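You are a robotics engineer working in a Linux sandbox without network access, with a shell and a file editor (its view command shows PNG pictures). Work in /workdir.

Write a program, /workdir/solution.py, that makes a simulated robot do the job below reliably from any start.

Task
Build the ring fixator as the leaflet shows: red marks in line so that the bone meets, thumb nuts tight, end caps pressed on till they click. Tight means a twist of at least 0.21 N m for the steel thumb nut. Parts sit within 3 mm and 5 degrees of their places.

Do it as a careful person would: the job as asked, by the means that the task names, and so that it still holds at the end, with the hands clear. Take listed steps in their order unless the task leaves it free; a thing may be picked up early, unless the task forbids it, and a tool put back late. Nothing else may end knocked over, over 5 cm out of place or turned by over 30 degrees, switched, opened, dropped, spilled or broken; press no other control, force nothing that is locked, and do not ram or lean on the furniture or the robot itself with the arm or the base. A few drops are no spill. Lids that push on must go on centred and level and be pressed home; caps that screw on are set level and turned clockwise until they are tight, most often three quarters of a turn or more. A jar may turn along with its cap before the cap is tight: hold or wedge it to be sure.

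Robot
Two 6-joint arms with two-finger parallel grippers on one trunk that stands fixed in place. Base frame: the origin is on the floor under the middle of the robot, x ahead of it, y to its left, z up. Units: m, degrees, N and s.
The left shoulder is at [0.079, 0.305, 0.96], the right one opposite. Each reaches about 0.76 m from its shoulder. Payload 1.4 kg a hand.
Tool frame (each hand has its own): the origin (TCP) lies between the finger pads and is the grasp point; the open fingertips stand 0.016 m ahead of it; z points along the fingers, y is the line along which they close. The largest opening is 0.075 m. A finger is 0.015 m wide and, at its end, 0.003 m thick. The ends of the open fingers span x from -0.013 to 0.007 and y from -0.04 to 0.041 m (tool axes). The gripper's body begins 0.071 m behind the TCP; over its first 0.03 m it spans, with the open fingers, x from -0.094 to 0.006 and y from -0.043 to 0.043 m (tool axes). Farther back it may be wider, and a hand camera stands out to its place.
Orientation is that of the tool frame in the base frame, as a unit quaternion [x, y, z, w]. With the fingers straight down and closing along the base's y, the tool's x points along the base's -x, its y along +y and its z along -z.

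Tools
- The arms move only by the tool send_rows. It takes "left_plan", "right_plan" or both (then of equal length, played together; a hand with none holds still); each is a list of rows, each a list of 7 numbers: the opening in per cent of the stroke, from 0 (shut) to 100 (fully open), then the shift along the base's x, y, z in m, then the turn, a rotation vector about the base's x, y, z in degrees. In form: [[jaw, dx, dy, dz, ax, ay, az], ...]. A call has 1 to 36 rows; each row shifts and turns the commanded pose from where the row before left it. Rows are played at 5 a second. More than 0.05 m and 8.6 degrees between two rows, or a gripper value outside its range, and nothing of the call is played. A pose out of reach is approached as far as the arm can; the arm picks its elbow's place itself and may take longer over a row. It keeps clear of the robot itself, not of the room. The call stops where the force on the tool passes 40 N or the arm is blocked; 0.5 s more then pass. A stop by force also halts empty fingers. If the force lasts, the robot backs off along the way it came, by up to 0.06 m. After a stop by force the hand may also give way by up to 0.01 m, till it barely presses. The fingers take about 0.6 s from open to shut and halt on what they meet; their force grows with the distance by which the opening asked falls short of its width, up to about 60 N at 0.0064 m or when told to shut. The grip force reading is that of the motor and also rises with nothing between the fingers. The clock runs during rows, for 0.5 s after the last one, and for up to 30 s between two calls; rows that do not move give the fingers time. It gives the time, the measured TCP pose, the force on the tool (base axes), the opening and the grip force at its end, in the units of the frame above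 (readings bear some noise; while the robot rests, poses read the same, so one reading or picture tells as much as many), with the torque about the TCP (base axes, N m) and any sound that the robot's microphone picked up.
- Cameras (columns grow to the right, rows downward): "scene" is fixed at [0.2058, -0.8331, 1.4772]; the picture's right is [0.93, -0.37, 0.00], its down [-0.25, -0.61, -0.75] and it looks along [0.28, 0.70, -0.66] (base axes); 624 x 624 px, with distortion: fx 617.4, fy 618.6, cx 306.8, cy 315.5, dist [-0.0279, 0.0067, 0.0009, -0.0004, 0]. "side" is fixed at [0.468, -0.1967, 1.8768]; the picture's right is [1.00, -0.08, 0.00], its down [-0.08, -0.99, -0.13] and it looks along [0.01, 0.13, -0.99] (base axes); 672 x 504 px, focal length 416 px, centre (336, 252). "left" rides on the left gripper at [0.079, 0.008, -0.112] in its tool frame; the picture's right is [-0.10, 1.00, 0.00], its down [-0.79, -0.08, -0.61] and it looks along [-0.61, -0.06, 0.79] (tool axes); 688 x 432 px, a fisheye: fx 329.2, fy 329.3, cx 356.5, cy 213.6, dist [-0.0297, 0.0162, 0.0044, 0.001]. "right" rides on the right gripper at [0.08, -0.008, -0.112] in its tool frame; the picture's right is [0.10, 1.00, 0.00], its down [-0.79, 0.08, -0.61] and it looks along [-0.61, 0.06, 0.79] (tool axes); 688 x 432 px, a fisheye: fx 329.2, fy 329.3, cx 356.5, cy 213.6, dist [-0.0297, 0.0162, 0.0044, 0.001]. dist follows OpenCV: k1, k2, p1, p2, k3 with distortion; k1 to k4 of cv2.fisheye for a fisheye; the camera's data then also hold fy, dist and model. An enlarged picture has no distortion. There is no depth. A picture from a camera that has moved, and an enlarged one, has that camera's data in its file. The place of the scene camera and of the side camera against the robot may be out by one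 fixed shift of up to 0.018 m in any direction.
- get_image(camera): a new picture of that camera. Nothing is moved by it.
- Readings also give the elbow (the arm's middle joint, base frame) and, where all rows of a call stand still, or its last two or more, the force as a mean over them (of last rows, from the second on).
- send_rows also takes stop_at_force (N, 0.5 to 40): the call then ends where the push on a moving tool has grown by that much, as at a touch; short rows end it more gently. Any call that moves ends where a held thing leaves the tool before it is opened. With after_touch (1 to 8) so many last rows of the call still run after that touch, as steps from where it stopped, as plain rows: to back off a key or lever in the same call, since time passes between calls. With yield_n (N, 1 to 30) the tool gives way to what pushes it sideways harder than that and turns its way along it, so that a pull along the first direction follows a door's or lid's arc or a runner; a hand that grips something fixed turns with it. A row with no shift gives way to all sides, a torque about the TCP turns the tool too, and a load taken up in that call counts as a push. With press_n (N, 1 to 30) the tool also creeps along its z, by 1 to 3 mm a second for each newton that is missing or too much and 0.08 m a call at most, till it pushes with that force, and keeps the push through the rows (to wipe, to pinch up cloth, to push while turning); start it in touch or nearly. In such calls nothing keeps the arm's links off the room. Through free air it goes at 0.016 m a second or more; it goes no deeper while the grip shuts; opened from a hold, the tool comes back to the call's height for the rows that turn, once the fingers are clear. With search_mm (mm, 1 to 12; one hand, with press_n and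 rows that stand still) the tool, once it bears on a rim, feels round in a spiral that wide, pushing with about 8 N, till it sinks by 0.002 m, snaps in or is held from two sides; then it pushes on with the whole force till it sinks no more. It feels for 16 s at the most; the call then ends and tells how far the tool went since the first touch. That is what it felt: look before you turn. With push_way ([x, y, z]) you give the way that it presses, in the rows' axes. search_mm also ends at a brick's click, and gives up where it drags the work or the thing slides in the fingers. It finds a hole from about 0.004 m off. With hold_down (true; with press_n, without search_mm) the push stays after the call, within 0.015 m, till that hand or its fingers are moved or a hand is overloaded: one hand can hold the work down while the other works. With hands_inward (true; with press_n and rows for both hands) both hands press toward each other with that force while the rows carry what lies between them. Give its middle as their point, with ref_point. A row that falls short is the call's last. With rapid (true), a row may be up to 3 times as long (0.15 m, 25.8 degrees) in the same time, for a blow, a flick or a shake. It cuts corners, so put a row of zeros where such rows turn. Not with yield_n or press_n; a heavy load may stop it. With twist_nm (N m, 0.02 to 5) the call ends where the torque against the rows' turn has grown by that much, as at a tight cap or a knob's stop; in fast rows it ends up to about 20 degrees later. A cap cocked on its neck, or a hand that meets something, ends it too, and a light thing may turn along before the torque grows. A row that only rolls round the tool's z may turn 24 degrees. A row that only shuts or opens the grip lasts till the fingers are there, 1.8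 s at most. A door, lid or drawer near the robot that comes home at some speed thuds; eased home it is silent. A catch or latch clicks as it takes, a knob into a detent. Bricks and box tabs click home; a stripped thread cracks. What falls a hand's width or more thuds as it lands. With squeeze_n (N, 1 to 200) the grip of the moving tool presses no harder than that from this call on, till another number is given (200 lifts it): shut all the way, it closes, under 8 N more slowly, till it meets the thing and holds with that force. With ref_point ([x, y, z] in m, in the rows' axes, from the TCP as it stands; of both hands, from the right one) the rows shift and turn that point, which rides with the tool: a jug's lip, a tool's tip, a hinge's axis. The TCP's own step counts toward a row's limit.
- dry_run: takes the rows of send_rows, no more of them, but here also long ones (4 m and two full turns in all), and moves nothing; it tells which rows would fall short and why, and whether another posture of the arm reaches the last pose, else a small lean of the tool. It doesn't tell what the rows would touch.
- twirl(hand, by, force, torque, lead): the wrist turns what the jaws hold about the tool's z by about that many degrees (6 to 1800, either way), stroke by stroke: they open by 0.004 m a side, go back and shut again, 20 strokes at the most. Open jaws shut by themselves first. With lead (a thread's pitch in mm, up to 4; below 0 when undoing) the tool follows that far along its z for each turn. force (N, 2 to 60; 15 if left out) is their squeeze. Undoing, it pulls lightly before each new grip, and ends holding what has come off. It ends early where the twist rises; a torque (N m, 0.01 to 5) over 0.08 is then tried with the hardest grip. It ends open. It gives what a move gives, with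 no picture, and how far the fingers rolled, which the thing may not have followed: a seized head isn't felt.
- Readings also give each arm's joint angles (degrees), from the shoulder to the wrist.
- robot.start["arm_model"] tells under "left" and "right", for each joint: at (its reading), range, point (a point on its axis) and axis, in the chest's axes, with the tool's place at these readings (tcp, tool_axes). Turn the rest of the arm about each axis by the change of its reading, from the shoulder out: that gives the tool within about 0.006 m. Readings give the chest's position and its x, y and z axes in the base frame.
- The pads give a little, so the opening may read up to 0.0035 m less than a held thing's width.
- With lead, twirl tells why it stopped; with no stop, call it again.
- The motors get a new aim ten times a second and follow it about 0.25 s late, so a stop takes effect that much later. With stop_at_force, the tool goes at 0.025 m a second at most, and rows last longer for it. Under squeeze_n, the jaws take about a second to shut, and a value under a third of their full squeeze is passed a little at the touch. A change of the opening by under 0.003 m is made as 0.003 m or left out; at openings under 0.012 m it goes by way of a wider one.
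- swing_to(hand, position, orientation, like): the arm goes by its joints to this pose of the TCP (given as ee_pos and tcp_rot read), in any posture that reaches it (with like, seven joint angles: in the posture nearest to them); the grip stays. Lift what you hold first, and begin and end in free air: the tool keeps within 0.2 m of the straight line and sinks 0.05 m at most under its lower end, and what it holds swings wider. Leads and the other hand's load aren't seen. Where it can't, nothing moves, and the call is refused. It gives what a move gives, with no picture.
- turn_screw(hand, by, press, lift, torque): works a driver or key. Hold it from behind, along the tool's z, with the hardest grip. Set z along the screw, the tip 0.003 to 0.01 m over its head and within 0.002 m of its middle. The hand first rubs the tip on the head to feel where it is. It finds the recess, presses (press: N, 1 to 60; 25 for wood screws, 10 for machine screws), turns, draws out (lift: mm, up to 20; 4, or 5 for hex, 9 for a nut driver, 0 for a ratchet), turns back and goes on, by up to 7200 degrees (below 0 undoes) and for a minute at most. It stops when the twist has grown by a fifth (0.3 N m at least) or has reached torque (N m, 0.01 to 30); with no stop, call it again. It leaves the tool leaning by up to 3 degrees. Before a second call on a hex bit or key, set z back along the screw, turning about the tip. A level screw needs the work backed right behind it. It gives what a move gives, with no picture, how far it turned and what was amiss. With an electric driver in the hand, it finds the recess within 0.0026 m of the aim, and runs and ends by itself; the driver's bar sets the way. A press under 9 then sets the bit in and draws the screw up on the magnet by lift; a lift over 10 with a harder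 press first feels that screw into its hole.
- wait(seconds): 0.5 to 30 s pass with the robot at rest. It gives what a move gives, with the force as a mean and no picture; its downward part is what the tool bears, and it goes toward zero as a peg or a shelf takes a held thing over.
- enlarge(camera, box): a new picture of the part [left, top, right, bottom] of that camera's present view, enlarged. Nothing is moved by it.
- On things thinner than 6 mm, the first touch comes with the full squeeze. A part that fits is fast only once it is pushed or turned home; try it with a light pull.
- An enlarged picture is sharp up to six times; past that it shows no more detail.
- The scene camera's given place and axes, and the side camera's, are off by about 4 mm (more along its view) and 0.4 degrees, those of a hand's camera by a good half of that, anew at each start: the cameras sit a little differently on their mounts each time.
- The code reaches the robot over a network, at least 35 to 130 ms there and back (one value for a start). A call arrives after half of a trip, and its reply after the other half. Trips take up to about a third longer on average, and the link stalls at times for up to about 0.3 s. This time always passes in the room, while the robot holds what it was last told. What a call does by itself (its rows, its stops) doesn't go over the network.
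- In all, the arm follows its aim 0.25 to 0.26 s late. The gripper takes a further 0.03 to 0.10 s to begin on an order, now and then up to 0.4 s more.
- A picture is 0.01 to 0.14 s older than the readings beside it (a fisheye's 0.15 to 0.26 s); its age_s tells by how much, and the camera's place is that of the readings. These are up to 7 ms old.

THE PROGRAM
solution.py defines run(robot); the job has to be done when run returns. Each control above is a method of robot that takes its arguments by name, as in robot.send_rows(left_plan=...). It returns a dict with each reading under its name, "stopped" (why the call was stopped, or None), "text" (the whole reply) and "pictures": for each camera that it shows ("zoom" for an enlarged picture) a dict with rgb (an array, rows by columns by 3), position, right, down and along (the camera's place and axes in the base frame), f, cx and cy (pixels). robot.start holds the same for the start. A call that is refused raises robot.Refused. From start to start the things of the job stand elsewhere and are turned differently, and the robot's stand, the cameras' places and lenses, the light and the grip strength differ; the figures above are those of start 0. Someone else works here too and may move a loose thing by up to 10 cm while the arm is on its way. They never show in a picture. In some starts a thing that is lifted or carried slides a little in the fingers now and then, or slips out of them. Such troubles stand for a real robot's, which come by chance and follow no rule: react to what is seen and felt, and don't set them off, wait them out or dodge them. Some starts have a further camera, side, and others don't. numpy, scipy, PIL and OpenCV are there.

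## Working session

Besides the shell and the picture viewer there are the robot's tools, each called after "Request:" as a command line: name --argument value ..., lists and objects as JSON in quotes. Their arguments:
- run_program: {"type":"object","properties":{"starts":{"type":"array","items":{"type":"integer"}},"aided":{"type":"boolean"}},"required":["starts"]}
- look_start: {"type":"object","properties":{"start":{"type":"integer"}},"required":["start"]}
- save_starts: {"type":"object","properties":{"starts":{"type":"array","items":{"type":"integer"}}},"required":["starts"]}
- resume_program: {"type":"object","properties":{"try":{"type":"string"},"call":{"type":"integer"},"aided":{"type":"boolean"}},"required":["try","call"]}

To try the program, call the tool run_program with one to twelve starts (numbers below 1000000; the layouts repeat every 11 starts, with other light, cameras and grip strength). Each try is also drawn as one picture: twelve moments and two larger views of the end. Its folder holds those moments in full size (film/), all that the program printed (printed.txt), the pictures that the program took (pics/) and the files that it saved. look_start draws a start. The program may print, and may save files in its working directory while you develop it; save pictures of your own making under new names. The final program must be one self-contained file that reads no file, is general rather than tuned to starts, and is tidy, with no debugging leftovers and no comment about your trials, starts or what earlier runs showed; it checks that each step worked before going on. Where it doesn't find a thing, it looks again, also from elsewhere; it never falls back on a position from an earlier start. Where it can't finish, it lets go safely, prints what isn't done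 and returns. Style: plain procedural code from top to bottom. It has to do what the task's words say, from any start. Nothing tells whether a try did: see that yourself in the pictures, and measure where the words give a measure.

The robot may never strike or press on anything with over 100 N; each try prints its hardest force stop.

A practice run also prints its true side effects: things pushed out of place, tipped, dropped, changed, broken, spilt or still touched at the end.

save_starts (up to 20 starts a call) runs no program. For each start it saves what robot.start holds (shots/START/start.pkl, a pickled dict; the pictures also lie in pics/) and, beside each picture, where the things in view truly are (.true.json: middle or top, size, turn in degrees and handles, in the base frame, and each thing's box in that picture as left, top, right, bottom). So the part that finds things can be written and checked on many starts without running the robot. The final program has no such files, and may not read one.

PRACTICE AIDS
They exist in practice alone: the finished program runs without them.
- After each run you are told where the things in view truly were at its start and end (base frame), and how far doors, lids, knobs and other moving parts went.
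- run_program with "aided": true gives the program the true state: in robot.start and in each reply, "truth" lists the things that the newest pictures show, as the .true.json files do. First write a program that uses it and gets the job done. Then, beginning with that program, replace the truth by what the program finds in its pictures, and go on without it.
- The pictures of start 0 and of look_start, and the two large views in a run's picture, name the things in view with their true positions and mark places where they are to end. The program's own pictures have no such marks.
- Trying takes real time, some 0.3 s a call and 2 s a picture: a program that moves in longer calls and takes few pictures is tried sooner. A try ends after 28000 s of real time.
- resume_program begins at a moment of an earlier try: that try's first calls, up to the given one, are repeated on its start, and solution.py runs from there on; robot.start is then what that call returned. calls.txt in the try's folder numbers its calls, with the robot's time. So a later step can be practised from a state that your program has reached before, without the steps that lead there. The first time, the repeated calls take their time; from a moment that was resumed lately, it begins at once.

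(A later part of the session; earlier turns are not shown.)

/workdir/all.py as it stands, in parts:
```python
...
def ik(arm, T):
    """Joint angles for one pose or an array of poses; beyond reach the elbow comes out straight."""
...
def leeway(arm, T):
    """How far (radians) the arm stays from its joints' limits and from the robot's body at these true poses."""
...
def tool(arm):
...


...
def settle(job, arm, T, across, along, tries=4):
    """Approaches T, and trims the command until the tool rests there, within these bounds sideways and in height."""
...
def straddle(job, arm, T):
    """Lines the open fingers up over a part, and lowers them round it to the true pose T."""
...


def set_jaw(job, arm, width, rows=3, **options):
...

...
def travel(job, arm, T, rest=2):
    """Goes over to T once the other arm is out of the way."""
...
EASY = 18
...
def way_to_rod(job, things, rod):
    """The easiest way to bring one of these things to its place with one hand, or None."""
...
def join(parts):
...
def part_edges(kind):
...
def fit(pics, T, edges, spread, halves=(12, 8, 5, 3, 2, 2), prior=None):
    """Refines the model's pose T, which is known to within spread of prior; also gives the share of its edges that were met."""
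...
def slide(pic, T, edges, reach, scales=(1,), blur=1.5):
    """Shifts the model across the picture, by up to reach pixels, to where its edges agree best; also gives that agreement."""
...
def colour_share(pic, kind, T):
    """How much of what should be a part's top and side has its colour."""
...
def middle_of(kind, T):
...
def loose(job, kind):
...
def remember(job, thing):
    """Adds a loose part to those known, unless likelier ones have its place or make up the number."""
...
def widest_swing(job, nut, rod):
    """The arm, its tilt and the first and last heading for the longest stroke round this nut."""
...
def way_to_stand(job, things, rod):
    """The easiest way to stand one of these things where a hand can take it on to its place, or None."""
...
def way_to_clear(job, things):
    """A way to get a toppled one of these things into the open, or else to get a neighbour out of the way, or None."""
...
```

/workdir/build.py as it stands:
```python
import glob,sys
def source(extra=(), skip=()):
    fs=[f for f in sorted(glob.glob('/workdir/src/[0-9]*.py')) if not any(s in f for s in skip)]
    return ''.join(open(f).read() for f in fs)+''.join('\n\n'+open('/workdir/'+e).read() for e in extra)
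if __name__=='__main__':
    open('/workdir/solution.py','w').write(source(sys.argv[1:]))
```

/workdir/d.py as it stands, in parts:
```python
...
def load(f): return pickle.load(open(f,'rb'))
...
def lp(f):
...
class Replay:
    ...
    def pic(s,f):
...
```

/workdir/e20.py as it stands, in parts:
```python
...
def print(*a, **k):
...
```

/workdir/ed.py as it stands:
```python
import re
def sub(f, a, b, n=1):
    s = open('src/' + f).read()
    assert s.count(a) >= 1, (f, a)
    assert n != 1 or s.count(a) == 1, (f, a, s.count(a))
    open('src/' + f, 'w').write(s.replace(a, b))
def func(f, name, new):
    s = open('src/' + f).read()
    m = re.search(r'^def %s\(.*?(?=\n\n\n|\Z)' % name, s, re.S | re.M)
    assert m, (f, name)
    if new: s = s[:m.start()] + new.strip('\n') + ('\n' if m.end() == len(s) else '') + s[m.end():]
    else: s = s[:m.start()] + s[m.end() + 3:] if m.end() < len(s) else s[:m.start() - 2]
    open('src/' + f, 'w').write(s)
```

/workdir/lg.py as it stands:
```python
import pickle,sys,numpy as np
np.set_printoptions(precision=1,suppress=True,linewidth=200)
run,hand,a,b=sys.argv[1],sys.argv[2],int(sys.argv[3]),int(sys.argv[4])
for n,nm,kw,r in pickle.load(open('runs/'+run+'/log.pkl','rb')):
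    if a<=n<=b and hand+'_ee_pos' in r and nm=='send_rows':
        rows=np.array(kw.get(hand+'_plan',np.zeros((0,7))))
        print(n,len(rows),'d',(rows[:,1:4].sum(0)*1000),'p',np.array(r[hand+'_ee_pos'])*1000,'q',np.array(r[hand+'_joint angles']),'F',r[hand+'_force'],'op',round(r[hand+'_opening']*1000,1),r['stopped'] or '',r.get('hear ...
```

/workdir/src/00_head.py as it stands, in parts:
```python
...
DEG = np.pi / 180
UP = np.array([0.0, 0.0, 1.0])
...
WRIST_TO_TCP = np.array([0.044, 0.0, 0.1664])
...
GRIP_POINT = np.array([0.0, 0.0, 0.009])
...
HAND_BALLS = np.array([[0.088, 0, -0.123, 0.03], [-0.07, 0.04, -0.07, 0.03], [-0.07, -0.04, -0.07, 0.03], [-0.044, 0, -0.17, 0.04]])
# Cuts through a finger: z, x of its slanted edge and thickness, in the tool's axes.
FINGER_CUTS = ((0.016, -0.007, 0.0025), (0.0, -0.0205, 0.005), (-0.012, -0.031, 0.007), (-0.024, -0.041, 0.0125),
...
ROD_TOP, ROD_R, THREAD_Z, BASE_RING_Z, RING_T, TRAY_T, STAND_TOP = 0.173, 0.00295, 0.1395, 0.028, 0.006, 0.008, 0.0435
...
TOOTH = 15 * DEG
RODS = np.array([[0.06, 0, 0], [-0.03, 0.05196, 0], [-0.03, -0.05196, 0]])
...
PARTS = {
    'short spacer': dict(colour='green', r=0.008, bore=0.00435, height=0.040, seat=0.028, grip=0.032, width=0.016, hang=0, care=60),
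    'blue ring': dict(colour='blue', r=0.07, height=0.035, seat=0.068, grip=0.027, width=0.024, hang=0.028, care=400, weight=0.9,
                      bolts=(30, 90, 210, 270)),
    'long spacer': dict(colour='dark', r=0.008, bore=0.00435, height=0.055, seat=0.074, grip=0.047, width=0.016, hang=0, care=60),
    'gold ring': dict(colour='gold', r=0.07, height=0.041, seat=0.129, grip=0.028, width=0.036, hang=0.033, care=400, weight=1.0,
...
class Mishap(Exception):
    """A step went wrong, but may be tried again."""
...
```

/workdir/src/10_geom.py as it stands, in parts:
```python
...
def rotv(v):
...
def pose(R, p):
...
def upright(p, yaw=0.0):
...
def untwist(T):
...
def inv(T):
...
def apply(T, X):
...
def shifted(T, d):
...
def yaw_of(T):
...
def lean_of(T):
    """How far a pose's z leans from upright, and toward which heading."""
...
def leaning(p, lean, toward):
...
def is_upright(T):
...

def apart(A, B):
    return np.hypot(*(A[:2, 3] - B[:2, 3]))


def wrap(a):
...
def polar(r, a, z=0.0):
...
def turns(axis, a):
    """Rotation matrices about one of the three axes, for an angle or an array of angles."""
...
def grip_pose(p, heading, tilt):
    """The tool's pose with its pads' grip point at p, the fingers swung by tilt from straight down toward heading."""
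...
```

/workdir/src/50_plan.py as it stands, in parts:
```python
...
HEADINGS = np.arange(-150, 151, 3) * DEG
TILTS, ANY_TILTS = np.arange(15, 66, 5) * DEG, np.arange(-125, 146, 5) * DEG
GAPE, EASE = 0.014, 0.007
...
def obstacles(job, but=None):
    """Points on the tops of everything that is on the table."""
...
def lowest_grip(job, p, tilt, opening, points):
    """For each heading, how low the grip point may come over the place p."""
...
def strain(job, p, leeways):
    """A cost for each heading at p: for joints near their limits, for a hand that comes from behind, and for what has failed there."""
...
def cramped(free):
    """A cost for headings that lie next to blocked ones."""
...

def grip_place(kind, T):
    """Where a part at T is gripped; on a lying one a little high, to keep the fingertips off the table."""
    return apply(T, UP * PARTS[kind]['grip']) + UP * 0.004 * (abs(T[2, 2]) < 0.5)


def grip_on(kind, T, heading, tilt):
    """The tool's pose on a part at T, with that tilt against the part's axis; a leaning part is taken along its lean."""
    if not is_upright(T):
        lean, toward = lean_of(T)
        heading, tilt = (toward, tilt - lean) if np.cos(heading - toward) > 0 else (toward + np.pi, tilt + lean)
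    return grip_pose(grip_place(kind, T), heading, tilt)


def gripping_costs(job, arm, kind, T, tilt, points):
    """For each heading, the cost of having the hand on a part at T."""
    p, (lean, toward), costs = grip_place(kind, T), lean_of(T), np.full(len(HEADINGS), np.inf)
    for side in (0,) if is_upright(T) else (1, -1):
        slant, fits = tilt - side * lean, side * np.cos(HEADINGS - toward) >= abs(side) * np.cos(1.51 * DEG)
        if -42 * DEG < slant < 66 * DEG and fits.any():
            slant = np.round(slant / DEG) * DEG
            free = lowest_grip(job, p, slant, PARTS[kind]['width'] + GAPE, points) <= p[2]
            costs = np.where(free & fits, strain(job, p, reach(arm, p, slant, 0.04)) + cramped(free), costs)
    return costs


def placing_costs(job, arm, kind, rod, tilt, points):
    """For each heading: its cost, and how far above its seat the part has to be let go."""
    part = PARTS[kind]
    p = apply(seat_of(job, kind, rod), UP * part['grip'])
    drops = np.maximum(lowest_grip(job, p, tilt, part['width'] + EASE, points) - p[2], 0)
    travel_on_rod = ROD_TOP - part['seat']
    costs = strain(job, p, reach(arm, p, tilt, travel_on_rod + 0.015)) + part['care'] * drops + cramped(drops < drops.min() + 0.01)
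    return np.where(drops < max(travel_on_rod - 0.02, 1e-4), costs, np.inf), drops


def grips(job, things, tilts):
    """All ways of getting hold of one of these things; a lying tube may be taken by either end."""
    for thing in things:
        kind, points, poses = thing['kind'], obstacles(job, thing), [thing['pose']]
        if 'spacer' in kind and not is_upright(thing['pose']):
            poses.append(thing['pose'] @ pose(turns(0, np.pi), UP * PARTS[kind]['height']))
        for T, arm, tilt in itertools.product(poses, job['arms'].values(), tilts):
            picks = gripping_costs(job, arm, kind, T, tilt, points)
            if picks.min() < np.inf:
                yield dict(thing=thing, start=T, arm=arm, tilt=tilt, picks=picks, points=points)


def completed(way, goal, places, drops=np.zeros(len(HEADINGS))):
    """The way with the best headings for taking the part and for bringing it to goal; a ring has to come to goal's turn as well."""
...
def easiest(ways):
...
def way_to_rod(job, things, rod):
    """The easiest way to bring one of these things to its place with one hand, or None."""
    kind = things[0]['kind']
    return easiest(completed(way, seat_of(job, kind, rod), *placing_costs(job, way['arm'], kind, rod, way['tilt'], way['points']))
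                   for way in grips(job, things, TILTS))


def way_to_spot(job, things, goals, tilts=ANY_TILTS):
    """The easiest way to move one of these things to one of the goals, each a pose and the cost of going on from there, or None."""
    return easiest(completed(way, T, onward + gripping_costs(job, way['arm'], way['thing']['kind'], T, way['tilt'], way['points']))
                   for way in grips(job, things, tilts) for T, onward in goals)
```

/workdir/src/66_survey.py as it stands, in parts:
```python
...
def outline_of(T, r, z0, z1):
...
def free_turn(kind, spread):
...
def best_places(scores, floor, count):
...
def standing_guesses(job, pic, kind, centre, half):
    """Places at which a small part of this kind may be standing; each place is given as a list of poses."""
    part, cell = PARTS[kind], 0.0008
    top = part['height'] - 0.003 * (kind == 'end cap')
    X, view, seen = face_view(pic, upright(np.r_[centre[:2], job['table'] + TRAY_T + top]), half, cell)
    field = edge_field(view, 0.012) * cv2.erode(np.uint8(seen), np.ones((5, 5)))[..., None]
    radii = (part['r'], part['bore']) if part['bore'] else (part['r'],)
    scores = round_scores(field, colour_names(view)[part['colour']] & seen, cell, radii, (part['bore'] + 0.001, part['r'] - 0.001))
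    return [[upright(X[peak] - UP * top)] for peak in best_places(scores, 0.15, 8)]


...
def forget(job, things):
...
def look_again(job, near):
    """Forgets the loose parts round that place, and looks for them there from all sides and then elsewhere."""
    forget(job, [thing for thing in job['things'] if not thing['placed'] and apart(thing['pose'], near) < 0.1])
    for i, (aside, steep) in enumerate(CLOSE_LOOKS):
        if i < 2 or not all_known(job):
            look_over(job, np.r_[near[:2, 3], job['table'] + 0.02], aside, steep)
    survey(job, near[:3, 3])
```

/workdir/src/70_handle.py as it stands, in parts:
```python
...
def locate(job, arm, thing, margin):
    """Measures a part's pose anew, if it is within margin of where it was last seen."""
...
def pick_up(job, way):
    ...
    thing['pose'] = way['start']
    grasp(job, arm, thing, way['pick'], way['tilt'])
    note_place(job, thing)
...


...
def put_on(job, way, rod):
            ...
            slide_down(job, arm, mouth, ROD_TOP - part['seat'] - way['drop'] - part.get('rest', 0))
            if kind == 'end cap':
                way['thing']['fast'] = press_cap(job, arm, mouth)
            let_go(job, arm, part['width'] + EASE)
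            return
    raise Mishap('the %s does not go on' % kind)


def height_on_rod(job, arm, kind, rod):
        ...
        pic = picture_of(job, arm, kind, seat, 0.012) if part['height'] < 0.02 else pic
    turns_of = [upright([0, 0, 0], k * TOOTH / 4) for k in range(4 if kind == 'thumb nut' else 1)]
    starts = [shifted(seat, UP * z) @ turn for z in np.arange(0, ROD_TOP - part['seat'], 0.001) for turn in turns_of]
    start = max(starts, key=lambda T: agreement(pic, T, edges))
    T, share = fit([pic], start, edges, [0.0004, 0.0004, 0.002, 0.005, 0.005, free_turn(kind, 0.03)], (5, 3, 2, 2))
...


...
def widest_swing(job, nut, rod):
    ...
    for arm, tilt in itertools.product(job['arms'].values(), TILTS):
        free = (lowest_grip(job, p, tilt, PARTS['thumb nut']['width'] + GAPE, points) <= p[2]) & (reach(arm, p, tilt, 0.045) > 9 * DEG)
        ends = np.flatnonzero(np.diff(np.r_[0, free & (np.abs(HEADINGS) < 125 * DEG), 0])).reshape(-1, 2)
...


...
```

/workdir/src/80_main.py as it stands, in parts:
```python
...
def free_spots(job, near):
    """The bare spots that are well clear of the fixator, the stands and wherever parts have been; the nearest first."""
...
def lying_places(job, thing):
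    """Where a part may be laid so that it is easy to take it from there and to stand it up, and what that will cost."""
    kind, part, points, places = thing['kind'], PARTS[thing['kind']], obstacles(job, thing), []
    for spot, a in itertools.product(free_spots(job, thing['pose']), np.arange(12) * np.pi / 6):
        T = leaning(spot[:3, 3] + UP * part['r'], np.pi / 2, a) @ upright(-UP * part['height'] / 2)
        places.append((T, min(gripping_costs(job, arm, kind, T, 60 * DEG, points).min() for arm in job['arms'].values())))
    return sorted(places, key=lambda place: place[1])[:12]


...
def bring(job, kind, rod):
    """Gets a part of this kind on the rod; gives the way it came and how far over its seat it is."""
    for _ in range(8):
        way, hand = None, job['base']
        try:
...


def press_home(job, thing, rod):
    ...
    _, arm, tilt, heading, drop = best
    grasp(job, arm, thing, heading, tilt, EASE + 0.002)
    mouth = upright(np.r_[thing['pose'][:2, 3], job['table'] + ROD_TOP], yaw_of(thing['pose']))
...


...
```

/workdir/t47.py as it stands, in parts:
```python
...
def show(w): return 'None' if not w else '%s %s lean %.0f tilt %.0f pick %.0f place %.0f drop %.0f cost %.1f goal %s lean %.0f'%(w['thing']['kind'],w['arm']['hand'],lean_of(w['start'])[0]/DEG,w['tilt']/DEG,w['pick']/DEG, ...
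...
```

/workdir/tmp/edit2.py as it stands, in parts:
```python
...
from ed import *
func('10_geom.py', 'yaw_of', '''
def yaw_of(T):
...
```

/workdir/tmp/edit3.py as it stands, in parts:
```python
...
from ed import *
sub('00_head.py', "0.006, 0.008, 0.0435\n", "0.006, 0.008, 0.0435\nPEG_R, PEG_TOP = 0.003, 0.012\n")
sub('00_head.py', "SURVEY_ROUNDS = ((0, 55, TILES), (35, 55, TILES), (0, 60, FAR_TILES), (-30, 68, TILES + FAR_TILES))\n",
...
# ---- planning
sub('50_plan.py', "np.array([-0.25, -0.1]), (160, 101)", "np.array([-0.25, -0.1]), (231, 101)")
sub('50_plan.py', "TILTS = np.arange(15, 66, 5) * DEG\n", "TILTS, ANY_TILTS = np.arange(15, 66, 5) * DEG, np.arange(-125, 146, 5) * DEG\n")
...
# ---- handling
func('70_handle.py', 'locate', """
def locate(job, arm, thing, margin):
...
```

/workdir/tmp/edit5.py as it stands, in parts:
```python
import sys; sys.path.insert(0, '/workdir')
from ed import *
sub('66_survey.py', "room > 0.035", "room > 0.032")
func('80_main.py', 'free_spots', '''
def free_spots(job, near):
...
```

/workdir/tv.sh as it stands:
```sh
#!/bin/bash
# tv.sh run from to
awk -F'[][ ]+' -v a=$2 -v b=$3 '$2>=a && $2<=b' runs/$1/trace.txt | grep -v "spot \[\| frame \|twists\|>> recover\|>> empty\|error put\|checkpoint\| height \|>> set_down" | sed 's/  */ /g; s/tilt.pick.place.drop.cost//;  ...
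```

```bash
cd /workdir && cat > tmp/e.py <<'E'
import sys; sys.path.insert(0,'/workdir')
from ed import *
sub('00_head.py', "# Cuts through a finger", "# Balls round the motor that stands out from the wrist: how far out they are, and their radius.\nMOTOR_OUT, MOTOR_R = np.array([0, 0.035, 0.07]), 0.045\n# Cuts through a finger")
sub('10_geom.py', '''def apart(A, B):''', '''def is_plumb(T):
    """Upright or upside down."""
    return abs(T[2, 2]) > np.cos(4 * DEG)


def upside_down(kind, T):
    """The pose of a part that fills the same room as at T, with its ends changed over."""
    return T @ pose(turns(0, np.pi), UP * PARTS[kind]['height'])


def apart(A, B):''')
sub('50_plan.py', "np.arange(-125, 146, 5) * DEG", "np.arange(-150, 156, 5) * DEG")
func('50_plan.py', 'reach', '''
def wrist_is_clear(job, arm, T):
    """For an array of poses: whether the wrist's motor keeps off the rods and the table."""
    q = ik(arm, T)
    pitch = q[:, 1:4].sum(1)
    X = T[:, :3, 3] - T[:, :3, :3] @ WRIST_TO_TCP + MOTOR_OUT[:, None, None] * polar(-np.cos(pitch), q[:, 0], np.sin(pitch))
    over_rod = np.linalg.norm((X[:, :, None] - apply(job['base'], RODS))[..., :2], axis=3).min(2) < MOTOR_R
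    return (X[..., 2] - MOTOR_R > job['table'] + np.where(over_rod, ROD_TOP, TRAY_T)).all(0)


def reach(job, arm, p, tilt, rise):
    """The arm's least leeway on the way from p up by rise, for each heading."""
    low, high = grip_pose(p, HEADINGS, tilt), grip_pose(p + UP * rise, HEADINGS, tilt)
    return np.where(wrist_is_clear(job, arm, low), np.minimum(leeway(arm, low), leeway(arm, high)), 0)
''')
sub('50_plan.py', "reach(arm, p, slant, 0.04)", "reach(job, arm, p, slant, 0.04)")
sub('50_plan.py', "reach(arm, p, tilt, travel_on_rod", "reach(job, arm, p, tilt, travel_on_rod")
sub('70_handle.py', "reach(arm, p, tilt, 0.045)", "reach(job, arm, p, tilt, 0.045)")
func('50_plan.py', 'grip_place', '''
def grip_place(kind, T):
    """Where a part at T is gripped; on a lying one a little high, to keep the fingertips off the table."""
    return apply(upside_down(kind, T) if T[2, 2] < -0.7 else T, UP * PARTS[kind]['grip']) + UP * 0.004 * (abs(T[2, 2]) < 0.7)


def lowered(T, by):
    """The pose to aim at in order to grip a part at T so much nearer to its foot."""
    return T @ upright(-UP * by)
''')
func('50_plan.py', 'grip_on', '''
def grip_on(kind, T, heading, tilt):
    """The tool's pose on a part at T, with that tilt against the part's axis; a leaning part is taken along its lean."""
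    lean, toward = lean_of(T)
    if is_plumb(T):
        lean, toward = np.round(lean / np.pi) * np.pi, heading
    heading, tilt = (toward, tilt - lean) if np.cos(heading - toward) > 0 else (toward + np.pi, tilt + lean)
    return grip_pose(grip_place(kind, T), heading, tilt)
''')
func('50_plan.py', 'gripping_costs', '''
def gripping_costs(job, arm, kind, T, tilt, points):
    """For each heading, the cost of having the hand on a part at T."""
    p, (lean, toward), costs = grip_place(kind, T), lean_of(T), np.full(len(HEADINGS), np.inf)
    for side in (1,) if is_plumb(T) else (1, -1):
        slant, fits = wrap(tilt - side * lean), is_plumb(T) | (side * np.cos(HEADINGS - toward) >= np.cos(1.51 * DEG))
        if -42 * DEG < slant < 66 * DEG and fits.any():
            slant = np.round(slant / DEG) * DEG
            free = lowest_grip(job, p, slant, PARTS[kind]['width'] + GAPE, points) <= p[2]
            costs = np.where(free & fits, strain(job, p, reach(job, arm, p, slant, 0.04)) + cramped(free), costs)
    return costs
''')
func('50_plan.py', 'grips', '''
def grips(job, things, tilts):
    """All ways of getting hold of one of these things; a lying tube may be taken by either end or by its middle."""
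    for thing in things:
        kind, points, poses, lowers = thing['kind'], obstacles(job, thing), [thing['pose']], [0]
        if 'spacer' in kind and not is_upright(thing['pose']):
            poses.append(upside_down(kind, thing['pose']))
            lowers.append(PARTS[kind]['grip'] - PARTS[kind]['height'] / 2)
        for T, lower, arm, tilt in itertools.product(poses, lowers, job['arms'].values(), tilts):
            picks = gripping_costs(job, arm, kind, lowered(T, lower), tilt, points) + 200 * lower
            if picks.min() < np.inf:
                yield dict(thing=thing, start=T, lower=lower, arm=arm, tilt=tilt, picks=picks, points=points)
''')
sub('50_plan.py', "                   for way in grips(job, things, TILTS))", "                   for way in grips(job, things, TILTS) if not way['lower'])")
sub('50_plan.py', """    return easiest(completed(way, T, onward + gripping_costs(job, way['arm'], way['thing']['kind'], T, way['tilt'], way['points']))
""", """    kind = things[0]['kind']
    return easiest(completed(way, T, onward + gripping_costs(job, way['arm'], kind, lowered(T, way['lower']), way['tilt'], way['points']))
""")
# finder
sub('66_survey.py', '''    return [[upright(X[peak] - UP * top)] for peak in best_places(scores, 0.15, 8)]''',
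'''    places = [upright(X[peak] - UP * top) for peak in best_places(scores, 0.15, 8)]
    return [[T, upside_down(kind, T)] if kind == 'end cap' and job['failed'] else [T] for T in places]''')
sub('66_survey.py', '''        if kind == 'end cap':
            likely = np.arange(24) * np.pi / 12
        else:
            likely = headings[scores[:, peak[0], peak[1]].argmax()] + np.array([-5, 0, 5]) * DEG
''', '''        likely = np.arange(24) * np.pi / 12 if kind == 'end cap' else [headings[scores[:, peak[0], peak[1]].argmax()]]
''')
func('66_survey.py', 'match', '''
def variants(kind, T):
    """Poses near T from which to try a part's model: a thumb nut's teeth may be anywhere, and a toppled spacer lies less surely."""
    if kind == 'thumb nut':
        return [T @ upright([0, 0, 0], k * TOOTH / 4) for k in range(4)]
    middle, angles = UP * PARTS[kind]['height'] / 2, (0, -7 * DEG, 7 * DEG) if 'spacer' in kind and not is_plumb(T) else (0,)
    return [T @ pose(rotv([a, b, 0]), middle) @ upright(-middle) for a, b in itertools.product(angles, repeat=2)]


def match(pic, kind, guesses, pixels, spread):
    """Lays a part's model on the picture near the best of the guesses: its pose there, and the share of its edges that are met."""
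    edges, standing = part_edges(kind), is_plumb(guesses[0])
    starts = [start for T in guesses for start in variants(kind, T)]
    scales = 1 + np.linspace(-1, 1, 7) * min(0.06, 2 * spread / np.linalg.norm(starts[0][:3, 3] - pic['pose'][:3, 3]))
    T, _ = max((slide(pic, T, edges, int(min(pixels, 110)), scales) for T in starts), key=lambda found: found[1])
    lean = 0.1 if not standing else 0.03 if 'ring' in kind else 0.01
    halves = (8, 5, 5, 3, 2, 2) if standing else (16, 12, 8, 8, 5, 5, 3, 2, 2)
    T, share = fit([pic], T, edges, [spread] * 3 + [lean, lean, free_turn(kind, 0.05)], halves)
    return upright(T[:3, 3], yaw_of(T)) if is_upright(T) else T, share
''')
sub('70_handle.py', '''    turns_of = [upright([0, 0, 0], k * TOOTH / 4) for k in range(4 if kind == 'thumb nut' else 1)]
    starts = [shifted(seat, UP * z) @ turn for z in np.arange(0, ROD_TOP - part['seat'], 0.001) for turn in turns_of]
''', '''    starts = [T for z in np.arange(0, ROD_TOP - part['seat'], 0.001) for T in variants(kind, shifted(seat, UP * z))]
''')
sub('66_survey.py', '''    """Forgets the loose parts round that place, and looks for them there from all sides and then elsewhere."""
    forget(job, [thing for thing in job['things'] if not thing['placed'] and apart(thing['pose'], near) < 0.1])''',
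'''    """Forgets the loose parts round that place, unless just measured, and looks for them there from all sides and then elsewhere."""
    forget(job, [thing for thing in job['things'] if not (thing.pop('measured', False) or thing['placed']) and apart(thing['pose'], near) < 0.1])''')
func('70_handle.py', 'grasp', '''
def check_room(job, way, known):
    """Sees whether the hand can still get at a part that has turned out not to be at its known pose."""
    thing = way['thing']
    kind, part, T = thing['kind'], PARTS[thing['kind']], thing['pose']
    T = shifted(T, UP * max(0, job['table'] - outline_of(T, part['r'], 0, part['height'])[:, 2].min()))
    if np.linalg.norm(untwist(inv(known) @ T)[:5] * [1, 1, 1, 0.05, 0.05]) > 0.007:
        costs = gripping_costs(job, way['arm'], kind, lowered(T, way['lower']), way['tilt'], obstacles(job, thing))
        if costs[np.abs(HEADINGS - way['pick']) < (4 if is_plumb(known) else 20) * DEG].min() == np.inf:
            thing.update(pose=T, measured=True)
            raise Mishap('the %s has been shifted' % kind)


def grasp(job, way, gape=GAPE):
    """Takes hold of a part, after a look from above it and another from between the fingers."""
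    def target():
        return grip_on(kind, lowered(thing['pose'], way['lower']), way['pick'], way['tilt'])

    arm, thing, kind = way['arm'], way['thing'], way['thing']['kind']
    part, job['site'] = PARTS[kind], thing['pose']
    arm['jaw'] = part['width'] + gape + 0.006
    travel(job, arm, shifted(target(), UP * 0.04))
    locate(job, arm, thing, 0.018)
    check_room(job, way, job['site'])
    arm['jaw'] = part['width'] + gape
    straddle(job, arm, target())
    with contextlib.suppress(Unseen):
        locate(job, arm, thing, 0.005)
    if np.linalg.norm(apply(tool(arm), GRIP_POINT) - apply(target(), GRIP_POINT)) > 0.0018:
        settle(job, arm, target(), 0.001, 0.001)
    held = inv(tool(arm)) @ thing['pose']
    held[1, 3] -= apply(held, UP * (part['grip'] - way['lower']))[1]
    set_jaw(job, arm, 0, 1, squeeze_n=200)
    if abs(arm['opening'] + 0.0017 - part['width']) > 0.005:
        raise Mishap('the fingers did not close on the %s' % kind)
    arm.update(held=held, load=thing)
''')
sub('70_handle.py', "    grasp(job, arm, thing, way['pick'], way['tilt'])", "    grasp(job, way)")
sub('80_main.py', "    grasp(job, arm, thing, heading, tilt, EASE + 0.002)", "    grasp(job, dict(arm=arm, thing=thing, pick=heading, tilt=tilt, lower=0), EASE + 0.002)")
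sub('80_main.py', '''    """Where a part may be laid so that it is easy to take it from there and to stand it up, and what that will cost."""
    kind, part, points, places = thing['kind'], PARTS[thing['kind']], obstacles(job, thing), []
    for spot, a in itertools.product(free_spots(job, thing['pose']), np.arange(12) * np.pi / 6):
        T = leaning(spot[:3, 3] + UP * part['r'], np.pi / 2, a) @ upright(-UP * part['height'] / 2)
        places.append((T, min(gripping_costs(job, arm, kind, T, 60 * DEG, points).min() for arm in job['arms'].values())))
''', '''    """Where a part may be laid, or tipped from upside down, so that it is easy to take it on from there, and what that will cost."""
    kind, part, points, places = thing['kind'], PARTS[thing['kind']], obstacles(job, thing), []
    for spot, a in itertools.product(free_spots(job, thing['pose']), np.arange(12) * np.pi / 6):
        lying, tipped = (leaning(spot[:3, 3] + UP * z, lean * DEG, a) @ upright(-UP * part['height'] / 2)
                         for z, lean in ((part['r'], 90), (part['r'] + 0.002, 110)))
        cost = min(gripping_costs(job, arm, kind, lying, 60 * DEG, points).min() for arm in job['arms'].values())
        places.append((tipped if is_plumb(thing['pose']) else lying, cost))
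''')
sub('80_main.py', "    for _ in range(8):\n        way, hand", "    for _ in range(12):\n        way, hand")
E
python3 tmp/e.py && python3 lint.py | grep -v "unused local"; time python3 t47.py
```

```text
unused globals ['Image', 'go_on', 'os', 'sys', 'time']
longest line 339 lines 1900
44 (152, 154) short spacer known 1 [(array([0.499, 0.323, 0.752]), array([88., 18.]))]
   move: short spacer left lean 88 tilt 95 pick 18 place 60 drop 0 cost 4.1 goal [0.35 0.1  0.75] lean 90 6.0s
   rod: short spacer left lean 90 tilt 55 pick 60 place -51 drop 5 cost -2.0 goal [ 0.51 -0.15  0.77] lean 0 0.2s
44 (198, 200) end cap known 1 [(array([ 0.544, -0.547,  0.751]), array([87., 11.]))]
   move: end cap right lean 87 tilt 120 pick 12 place 60 drop 0 cost -3.0 goal [0.4  0.11 0.75] lean 90 6.1s
   rod: end cap left lean 90 tilt 60 pick 60 place -75 drop 0 cost -1.5 goal [ 0.51 -0.15  0.9 ] lean 0 0.2s
46 (75, 77) short spacer known 1 [(array([0.438, 0.34 , 0.753]), array([89., 15.]))]
   move: short spacer left lean 91 tilt -40 pick 15 place 78 drop 0 cost 0.5 goal [0.4  0.16 0.74] lean 0 3.1s
   rod: short spacer right lean 0 tilt 35 pick 72 place 36 drop 37 cost -0.2 goal [ 0.54 -0.11  0.77] lean 0 0.1s
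47 (78, 80) short spacer known 1 [(array([0.482, 0.416, 0.753]), array([89., 28.]))]
   move: short spacer left lean 89 tilt 125 pick 27 place -60 drop 0 cost -3.0 goal [ 0.35 -0.1   0.75] lean 90 5.9s
   rod: short spacer right lean 90 tilt 55 pick -60 place 36 drop 5 cost -2.0 goal [ 0.5  -0.06  0.77] lean 0 0.1s
47 (224, 226) blue ring known 1 [(array([0.495, 0.166, 0.759]), array([ 16., -50.]))]
   move: blue ring left lean 16 tilt 50 pick -51 place -75 drop 0 cost -1.8 goal [0.59 0.2  0.78] lean 0 2.3s
   rod: blue ring left lean 0 tilt 35 pick 42 place 0 drop 0 cost 0.3 goal [ 0.53 -0.    0.81] lean 0 0.1s
48 (92, 94) long spacer known 1 [(array([0.346, 0.339, 0.75 ]), array([93.,  6.]))]
   rod(hard): long spacer left lean 93 tilt 65 pick 6 place -78 drop 0 cost 20.7 goal [ 0.52 -0.05  0.81] lean 0
48 (138, 140) short spacer known 1 [(array([0.489, 0.299, 0.75 ]), array([89., 38.]))]
   move: short spacer left lean 89 tilt 105 pick 39 place -60 drop 0 cost -0.5 goal [ 0.39 -0.06  0.74] lean 90 5.7s
   rod: short spacer right lean 90 tilt 55 pick -60 place 36 drop 5 cost -2.1 goal [ 0.52 -0.05  0.76] lean 0 0.1s
48 (153, 155) long spacer known 1 [(array([0.454, 0.268, 0.75 ]), array([90.,  7.]))]
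   move: long spacer left lean 90 tilt 125 pick 6 place -60 drop 0 cost -3.2 goal [ 0.39 -0.06  0.74] lean 90 4.9s
   rod: long spacer right lean 90 tilt 55 pick -60 place 30 drop 0 cost -2.4 goal [ 0.52 -0.05  0.81] lean 0 0.1s
48 (217, 219) gold ring known 1 [(array([ 0.606, -0.199,  0.767]), array([ 26., 169.]))]
   rod: gold ring right lean 26 tilt 35 pick -12 place 63 drop 0 cost 1.9 goal [0.55 0.   0.87] lean 0 0.3s
52 (74, 76) short spacer known 1 [(array([0.607, 0.488, 0.754]), array([89.,  6.]))]
   move: long spacer left lean 0 tilt 35 pick -36 place -54 drop 0 cost -2.4 goal [0.44 0.4  0.74] lean 0 6.1s
   move: short spacer left lean 91 tilt -55 pick 6 place -90 drop 0 cost -3.0 goal [0.4  0.18 0.75] lean 90 5.8s
   rod: short spacer left lean 90 tilt 55 pick 90 place -36 drop 5 cost -2.0 goal [0.51 0.04 0.77] lean 0 0.1s
52 (173, 175) long spacer known 1 [(array([0.5  , 0.422, 0.754]), array([93., 51.]))]
   move: long spacer left lean 87 tilt -40 pick 51 place -93 drop 0 cost -2.9 goal [0.4  0.36 0.74] lean 0 5.0s
   rod: long spacer left lean 0 tilt 35 pick 72 place -30 drop 0 cost -2.4 goal [0.51 0.04 0.81] lean 0 0.1s
54 (93, 95) long spacer known 1 [(array([0.584, 0.612, 0.754]), array([99., 27.]))]
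   move: long spacer left lean 81 tilt -40 pick 27 place -99 drop 0 cost -3.6 goal [0.4  0.28 0.74] lean 0 3.5s
   rod: long spacer left lean 0 tilt 35 pick 69 place -42 drop 0 cost -2.4 goal [0.51 0.14 0.81] lean 0 0.1s
54 (164, 166) long spacer known 1 [(array([0.382, 0.562, 0.754]), array([77., 28.]))]
   move: long spacer left lean 77 tilt 110 pick 27 place -60 drop 0 cost -2.4 goal [ 0.39 -0.02  0.75] lean 90 5.9s
   rod: long spacer right lean 90 tilt 60 pick -60 place 24 drop 0 cost -1.5 goal [0.51 0.14 0.81] lean 0 0.1s
real	2m9.439s
user	2m15.996s
sys	0m1.454s
```

```bash
cd /workdir && cat > t51.py <<'E'
from d import *
exec(open('t47.py').read().split('def show')[1].split('\n')[0].join(['def show','']))
def plan(job,kind,rod):
    down=[t for t in loose(job,kind) if not is_upright(t['pose'])][:1]
    print(kind,[(middle_of(kind,t['pose']).round(3),np.round(np.array(lean_of(t['pose']))/DEG),round(t['share'],2)) for t in down])
    for it in range(4 if down else 0):
        t0=time.time(); way=way_to_rod(job,down,rod)
        if way is not None and (way['cost']<=EASY or rod is None): print('   rod:',show(way),'%.1fs'%(time.time()-t0)); break
        move=way_to_stand(job,down,rod)
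        if way is not None and (move is None or move['cost']>min(way['cost'],1.5*EASY)): print('   rod(hard):',show(way)); break
        move=move or way_to_clear(job,down); print('   move:',show(move),move and move['lower'],'%.1fs'%(time.time()-t0))
        if not move: break
        move['thing']['pose']=move['goal']; job['used'].append(move['goal'])
pic,job,ex=lp('runs/029_start57/p_0399_spot.pkl'); plan(job,'long spacer',2)
for f in ('0826','0828','1073','1075'):
    pic,job,ex=lp('runs/029_start66/p_%s_spot.pkl'%f); t0=time.time()
    found=spot(job,pic,ex['centre'],0.16); print([(t['kind'],round(t['share'],2),round(t['pose'][2,2],2)) for t in found],time.time()-t0)
forget(job,loose(job,'end cap'))
for t in found: remember(job,t)
plan(job,'end cap',2)
pic,job,ex=lp('runs/029_start66/p_1077_locate.pkl'); T=[t for t in found if t['pose'][2,2]<0][0]['pose']
T2,sh=match(pic,'end cap',[T],pic['f']*0.018/0.17,0.005); print(sh,colour_share(pic,'end cap',T2),T2[2,2],T2[:3,3]-T[:3,3])
for f in ('0258','0264'):
    pic,job,ex=lp('runs/029_start59/p_%s_locate.pkl'%f); T=[t for t in loose(job,'long spacer') if not is_upright(t['pose'])][0]['pose']
    T2,sh=match(pic,'long spacer',[T],pic['f']*0.018/0.17,0.005); print(sh,np.array(lean_of(T))/DEG,np.array(lean_of(T2))/DEG,middle_of('long spacer',T),middle_of('long spacer',T2))
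for f in sorted(glob.glob('runs/029_start59/p_02[56]*_spot.pkl')):
    pic,job,ex=lp(f); print(f,[(t['kind'],round(t['share'],2),middle_of(t['kind'],t['pose']).round(3),np.round(np.array(lean_of(t['pose']))/DEG)) for t in spot(job,pic,ex['centre'],0.16) if not is_upright(t['pose'])])
E
python3 t51.py
```

```text
long spacer [(array([0.487, 0.366, 0.754]), array([89., -1.]), np.float64(0.74))]
   move: long spacer left lean 91 tilt -40 pick 0 place 78 drop 0 cost 2.6 goal [0.44 0.12 0.74] lean 0 0.0195 4.8s
   rod: long spacer right lean 0 tilt 35 pick 51 place 15 drop 0 cost -2.4 goal [ 0.54 -0.11  0.81] lean 0 0.1s
[('end cap', np.float64(1.0), np.float64(-1.0)), ('thumb nut', np.float64(0.95), np.float64(1.0)), ('thumb nut', np.float64(0.93), np.float64(1.0)), ('end cap', np.float64(0.92), np.float64(1.0))] 1.6010987758636475
[('end cap', np.float64(0.96), np.float64(-1.0)), ('end cap', np.float64(0.92), np.float64(1.0)), ('thumb nut', np.float64(0.81), np.float64(1.0)), ('thumb nut', np.float64(0.8), np.float64(1.0)), ('end cap', np.float64(0.77), np.float64(0.02))] 1.9997859001159668
[('end cap', np.float64(0.94), np.float64(-1.0))] 1.6327977180480957
[('end cap', np.float64(0.94), np.float64(-1.0))] 1.4742002487182617
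end cap [(array([ 0.395, -0.396,  0.758]), array([180., -54.]), np.float64(0.94))]
   move: end cap right lean 180 tilt 145 pick -99 place 60 drop 0 cost -2.9 goal [0.4  0.11 0.75] lean 110 0 6.1s
   move: end cap left lean 110 tilt 80 pick 60 place 90 drop 0 cost -2.4 goal [0.4  0.23 0.75] lean 90 0 5.8s
   rod: end cap left lean 90 tilt 60 pick 90 place -75 drop 0 cost -1.7 goal [ 0.5  -0.15  0.91] lean 0 0.1sTraceback (most recent call last):
  File "/workdir/t51.py", line 21, in <module>
    pic,job,ex=lp('runs/029_start66/p_1077_locate.pkl'); T=[t for t in found if t['pose'][2,2]<0][0]['pose']
                                                           ~~~~~~~~~~~~~~~~~~~~~~~~~~~~~~~~~~~~~~^^^
IndexError: list index out of range
```

```bash
cd /workdir && cat > t52.py <<'E'
from d import *
import d
clear=wrist_is_clear
def w(way): return None if way is None else (way['arm']['hand'],)+tuple(int(round(way[k]/DEG)) for k in ('tilt','pick','place'))+(round(way['cost'],1),)
for s in range(55,66):
    out=[]
    for f in glob.glob('runs/028_start%d/ck_*.pkl'%s):
        name=os.path.basename(f)[3:-4]; rod=int(name[-1]) if name[-1].isdigit() else None; kind=name.rstrip('012').replace('_',' ')
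        n,job=load(f); r=[]
        for fn in (lambda *a: True, clear):
            d.wrist_is_clear=fn
            r.append(w(way_to_rod(job,loose(job,kind),rod)))
            if kind=='thumb nut':
                x=widest_swing(job,loose(job,kind)[0],rod); r[-1]=(r[-1],x[0]['hand'],np.round(np.array(x[1:])/DEG).tolist())
        if r[0]!=r[1]: print(s,name,r)
E
python3 t52.py
```

```text
55 short_spacer0 [('left', 55, -48, -48, np.float64(3.8)), ('left', 60, -42, -9, np.float64(5.1))]
56 short_spacer2 [('left', 45, 30, -69, np.float64(0.6)), ('left', 40, 33, -69, np.float64(0.7))]
61 short_spacer2 [('left', 55, 15, -60, np.float64(1.1)), ('left', 55, 15, -57, np.float64(1.1))]
62 short_spacer0 [('left', 45, -54, -48, np.float64(0.8)), ('left', 50, -51, -60, np.float64(0.9))]
```

```bash
cd /workdir && cat > tmp/e.py <<'E'
import sys; sys.path.insert(0,'/workdir')
from ed import *
func('50_plan.py', 'reach', '''
def reach(job, arm, low, high, tilt):
    """The arm's least leeway on the way from a low place to a high one, for each heading."""
    low, high = grip_pose(low, HEADINGS, tilt), grip_pose(high, HEADINGS, tilt)
    return np.where(wrist_is_clear(job, arm, low), np.minimum(leeway(arm, low), leeway(arm, high)), 0)
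''')
sub('50_plan.py', "reach(job, arm, p, slant, 0.04)", "reach(job, arm, p, p + UP * 0.04, slant)")
sub('50_plan.py', """    costs = strain(job, p, reach(job, arm, p, tilt, travel_on_rod + 0.015)) + part['care'] * drops + cramped(drops < drops.min() + 0.01)
""", """    leeways = reach(job, arm, p + UP * drops[:, None], p + UP * (travel_on_rod + 0.015), tilt)
    costs = strain(job, p, leeways) + part['care'] * drops + cramped(drops < drops.min() + 0.01)
""")
sub('70_handle.py', """        free = (lowest_grip(job, p, tilt, PARTS['thumb nut']['width'] + GAPE, points) <= p[2]) & (reach(job, arm, p, tilt, 0.045) > 9 * DEG)
""", """        free = lowest_grip(job, p, tilt, PARTS['thumb nut']['width'] + GAPE, points) <= p[2]
        free &= reach(job, arm, p, p + UP * 0.045, tilt) > 9 * DEG
""")
E
python3 tmp/e.py; python3 t52.py; sed -i "s/^pic,job,ex=lp('runs\/029_start57.*//; s/^plan(job,'end cap',2)//; s/for f in ('0826','0828','1073','1075')/for f in ('1075',)/" t51.py; python3 t51.py
```

```text
55 short_spacer0 [('left', 55, -48, -48, np.float64(3.8)), ('left', 60, -42, -9, np.float64(5.1))]
[('end cap', np.float64(0.94), np.float64(-1.0))] 1.9696037769317627
0.8440366972477065 1.0 -0.9999144482419228 [ 0.0026 -0.004  -0.0064]
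0.8757396449704142 [ 87.4895 -64.0197] [ 99.3697 -60.086 ] [0.3642 0.2617 0.749 ] [0.3656 0.2599 0.7479]
0.9702380952380952 [ 91.7404 111.0472] [ 80.5163 120.0029] [0.3644 0.2595 0.749 ] [0.3658 0.2606 0.7485]
runs/029_start59/p_0250_spot.pkl [('short spacer', np.float64(0.63), array([0.462, 0.269, 0.749]), array([90., 30.]))]
runs/029_start59/p_0254_spot.pkl [('short spacer', np.float64(0.71), array([0.463, 0.27 , 0.749]), array([89., 30.])), ('long spacer', np.float64(0.65), array([0.364, 0.262, 0.749]), array([ 93., 116.]))]
runs/029_start59/p_0256_spot.pkl [('short spacer', np.float64(0.72), array([0.463, 0.27 , 0.749]), array([89., 30.])), ('long spacer', np.float64(0.58), array([0.365, 0.259, 0.749]), array([ 92., 114.]))]
runs/029_start59/p_0260_spot.pkl [('short spacer', np.float64(0.66), array([0.463, 0.27 , 0.749]), array([89., 30.])), ('long spacer', np.float64(0.65), array([0.364, 0.262, 0.749]), array([ 93., 116.]))]
runs/029_start59/p_0262_spot.pkl [('long spacer', np.float64(0.72), array([0.364, 0.26 , 0.749]), array([ 82., 118.]))]
runs/029_start59/p_0266_spot.pkl [('long spacer', np.float64(0.76), array([0.365, 0.261, 0.749]), array([ 82., 119.]))]
runs/029_start59/p_0268_spot.pkl [('short spacer', np.float64(0.76), array([0.464, 0.27 , 0.749]), array([90., 30.])), ('long spacer', np.float64(0.69), array([0.364, 0.26 , 0.749]), array([ 83., 118.]))]
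```

```bash
cd /workdir && cat > t53.py <<'E'
import glob,re,sys,numpy as np,collections
st=collections.defaultdict(list); uns=0; tot=0
for f in sorted(glob.glob('runs/%s_*/trace.txt'%sys.argv[1])):
    kind=None; e=0
    for l in open(f):
        m=re.search(r'\] pick (.*?) (left|right)',l)
        if m: kind=m.group(1)
        m=re.search(r'error put in \[(.*)\]',l)
        if m: e=np.hypot(*map(float,m.group(1).split()[:2]))
        m=re.search(r'hole (True|False) rubs (\d+)',l)
        if m: st[kind].append('%s%s'%(m.group(2),'' if m.group(1)=='True' else 'F')+('(%.1f)'%e if e else ''))
        uns+='unsettled' in l; tot+='lined up' in l
for k,v in st.items(): print(k,' '.join(v))
print('unsettled',uns,'of',tot)
E
python3 t53.py 029; python3 t53.py 028 | tail -1; ./tv.sh 029_start65 975 990; ./tv.sh 029_start65 1025 1036
```

```text
short spacer 0(1.3) 6F(2.2) 0(1.8) 0(1.7) 0(1.3) 1(1.6) 0(2.1) 0(1.9) 0(1.5) 0(1.8) 0(1.1) 0(1.0) 1(2.0) 0(1.1) 0(1.3) 0(1.6) 0(1.6) 0(1.4) 0(1.1) 0(2.0) 0(1.9)
blue ring 1(1.0) 0(1.3) 0(1.1) 0(2.1) 0(1.6) 0(1.3)
long spacer 0(2.1) 0(1.8) 12F(1.6) 0(1.9) 1(1.3) 0(2.0) 4(1.9) 0(1.9) 0(1.7) 0(1.7) 0(1.1) 0(1.3) 0(1.1) 4(2.0) 2F(2.0) 0(1.6) 0(2.0)
gold ring 0(2.1) 0(1.2) 1(2.2)
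collar 0(1.3) 0(1.7) 0(1.6) 0(1.6) 0(2.0) 0(1.9) 1(1.2) 0(1.9)
thumb nut 0(2.1) 1(1.6)
end cap 0(1.6) 0(1.1) 0(1.9) 11F(1.6) 16F(1.3) 16F(2.2) 16F(1.8) 0(1.1) 9F(1.6) 4F(1.2) 9F(1.7) 9F(1.3) 4F(1.6) 9F(1.9) 16F(1.2) 4F(2.0) 6F(1.0) 3F(2.1) 6F(1.9) 16F(1.1) 4F(1.3) 12F(1.8) 4F(2.0) 6F(2.1) 1(1.1) 0(2.0)
unsettled 65 of 83
unsettled 381 of 191
[977 1828s] lined up [-0.3 0.5 5.1] mm [-0.1 0.1 -0. ] deg
[978 1831s] hole True rubs 0 [-0.1 -0.3 -6.2]
[979 1832s] slid [-0. 0.3 -8.5] of 9.0 F [-0.5 0.3 0.3] Tq [0.03 -0.03 0.01] op 12.7
[985 1840s] STOPPED: stopped in row 3 (right hand): the arm was blocked; the commanded pose is now the measured one
[985 1840s] !! Mishap in play: the right arm was stopped (stopped in row 3 (right hand): the arm was blocked; the commanded pose is now the measured o
[1026 1928s] unsettled [-3.7 -1.8 -8.4]
[1029 1932s] slid [4.1 6.1 7.9] of 4.0 F [-7. 0.6 5. ] Tq [0.01 0.09 0.01] op 12.4
[1032 1936s] pick end cap left [0.3601 0.1591 0.7522]  [55. 60. -69. 0. -2.]
[1033 1940s] STOPPED: stopped in row 15 (left hand): the arm was blocked; the commanded pose is now the measured one
[1033 1940s] !! Mishap in play: the left arm was stopped (stopped in row 15 (left hand): the arm was blocked; the commanded pose is now the measured o
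[1033 1940s] >> look_again
```

```bash
cd /workdir && ./tv.sh 029_start65 965 1075 130 | grep -v "surveyed"; python3 lg.py 029_start65 right 979 990 | cut -c1-220; grep -h " cap " runs/02[89]_*/trace.txt | grep force | awk '{print $4,$6}' | sort | uniq -c
```

```text
[967 1811s] locate 0.95 [0.3 0.3 0. ] colour 1.00
[969 1814s] picked op 12.7
[971 1820s] hold 0.99 [0.4 0.4 1.1] mm [0.3 -1. -0. ] deg op 12.7
[977 1828s] lined up [-0.3 0.5 5.1] mm [-0.1 0.1 -0. ] deg
[978 1831s] hole True rubs 0 [-0.1 -0.3 -6.2]
[979 1832s] slid [-0. 0.3 -8.5] of 9.0 F [-0.5 0.3 0.3] Tq [0.03 -0.03 0.01] op 12.7
[985 1840s] STOPPED: stopped in row 3 (right hand): the arm was blocked; the commanded pose is now the measured one
[985 1840s] !! Mishap in play: the right arm was stopped (stopped in row 3 (right hand): the arm was blocked; the commanded pose i
[991 1846s] >> press_home
[994 1858s] locate 0.96 [-0.3 -1.1 -0.5] colour 1.00
[999 1867s] locate 0.97 [-0.5 0.4 0.4] colour 1.00
[1000 1868s] slid [-0.1 0. -9.8] of 9.0 F [1.2 -0.5 1.2] Tq [-0.01 0.02 0. ] op 12.7
[1006 1876s] HEARD: snap
[1007 1878s] cap True force 20 [-0.4 -1.6 -12.2] F [-3. -0.1 1.1] Tq [0.02 -0.07 0.02] op 12.4
[1014 1894s] >> way_to_stand None
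[1014 1894s] >> way_to_clear end cap left lean 87 tilt 70 pick 33 place 60 drop 0 cost -0.3 goal [0.356 0.153 0.744] lean 90
[1014 1894s] pick end cap left [0.3272 -0.0209 0.7494]  [70. 33. 60. 0. -0.]
[1017 1912s] locate 0.79 [0.1 -0.7 -2.4] colour 1.00
[1020 1917s] locate 0.84 [-0.5 -0.8 -0.1] colour 1.00
[1022 1919s] picked op 12.4
[1024 1924s] hold 0.88 [-0.3 -0.8 0.5] mm [-1.1 -0.3 0. ] deg op 12.4
[1026 1928s] unsettled [-3.7 -1.8 -8.4]
[1029 1932s] slid [4.1 6.1 7.9] of 4.0 F [-7. 0.6 5. ] Tq [0.01 0.09 0.01] op 12.4
[1032 1936s] pick end cap left [0.3601 0.1591 0.7522]  [55. 60. -69. 0. -2.]
[1033 1940s] STOPPED: stopped in row 15 (left hand): the arm was blocked; the commanded pose is now the measured one
[1033 1940s] !! Mishap in play: the left arm was stopped (stopped in row 15 (left hand): the arm was blocked; the commanded pose i
[1033 1940s] >> look_again
[1038 1955s] pick end cap left [0.3592 0.1615 0.7496]  [55. 60. -69. 0. 2.]
[1041 1968s] locate 0.94 [-0.6 0.2 -3.5] colour 1.00
[1044 1975s] unsettled [6.6 -1.8 4.5]
[1047 1979s] locate 0.95 [-2.4 -0.8 -0.4] colour 1.00
[1051 1986s] picked op 12.7
[1053 1992s] hold 0.95 [0.1 -0.1 1.9] mm [0.5 0.5 0. ] deg op 12.7
[1059 2001s] lined up [0.3 -0.2 3.8] mm [0.5 0.3 0.9] deg
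[1060 2003s] hole True rubs 0 [0.1 0.2 -5.4]
[1061 2004s] slid [0.8 -0.7 -8.6] of 9.0 F [-0.8 -0.7 2.3] Tq [0.05 0.03 -0.01] op 12.7
[1066 2011s] HEARD: snap
[1067 2013s] cap True force 17 [-0.1 -2.7 -10.3] F [-0.8 0.1 0.6] Tq [0.02 0.11 0.04] op 12.7
979 4 d [3.4 3.9 7. ] p [498.  241.2 922.6] q [51.1 58.8  0.  52.7  2.9 89.9 -1.5] F [-0.5, 0.3, 0.3] op 12.7  
980 3 d [-14.  -17.3 -53.2] p [497.2 241.  919.5] q [51.1 58.9  0.  53.1  2.8 90.  -1.4] F [0.6, -0.3, 5.8] op 12.7  
981 3 d [-12.1 -14.6 -37.3] p [498.  240.  917.4] q [51.  59.1  0.  53.   2.9 89.9 -1.3] F [-2.4, -3.2, 7.8] op 12.7  
982 3 d [-12.2 -17.7 -34. ] p [497.7 239.4 915.1] q [51.  58.9  0.  54.   1.9 90.  -1.1] F [0.7, 0.4, 10.9] op 12.7  
983 3 d [-16.3 -17.4 -31.7] p [495.5 240.7 913.1] q [51.2 59.   0.  54.3  1.8 90.1 -1. ] F [-1.6, -0.9, 14.4] op 12.7  
984 3 d [-16.2 -20.  -28.9] p [494.2 239.6 909.4] q [51.3 59.   0.  54.6  2.1 90.2 -1. ] F [0.3, -1.3, 17.4] op 12.7  
985 3 d [-17.5 -21.6 -27.7] p [498.6 242.  921.4] q [51.1 58.3  0.  55.4 -0.7 90.3 -0.8] F [-5.6, -6.3, 2.5] op 12.7 stopped in row 3 (right hand): the arm was blocked; the commanded pose is now the measured one 
986 1 d [0.6 1.  2. ] p [497.4 241.8 921.2] q [51.2 58.5  0.  54.4  0.9 90.2 -0.7] F [-0.7, -1.0, 0.0] op 12.7  
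987 4 d [0. 0. 0.] p [496.8 240.5 915.4] q [51.2 59.3  0.  53.   2.9 90.2 -0.7] F [-0.4, -1.0, 0.0] op 26.7  
988 3 d [-0.4 -0.5 17.6] p [494.  237.6 919. ] q [51.2 58.7  0.  52.   6.  90.2 -0.7] F [0.6, -0.1, -2.0] op 26.7  
989 7 d [-47.8 -60.3  39.4] p [447.2 177.6 961.1] q [51.2 51.8  0.  43.  40.4 90.3 -2.2] F [-1.2, -1.5, 0.1] op 26.7  
      1 True 11
      4 True 14
      9 True 17
      8 True 20
      5 True 23
```

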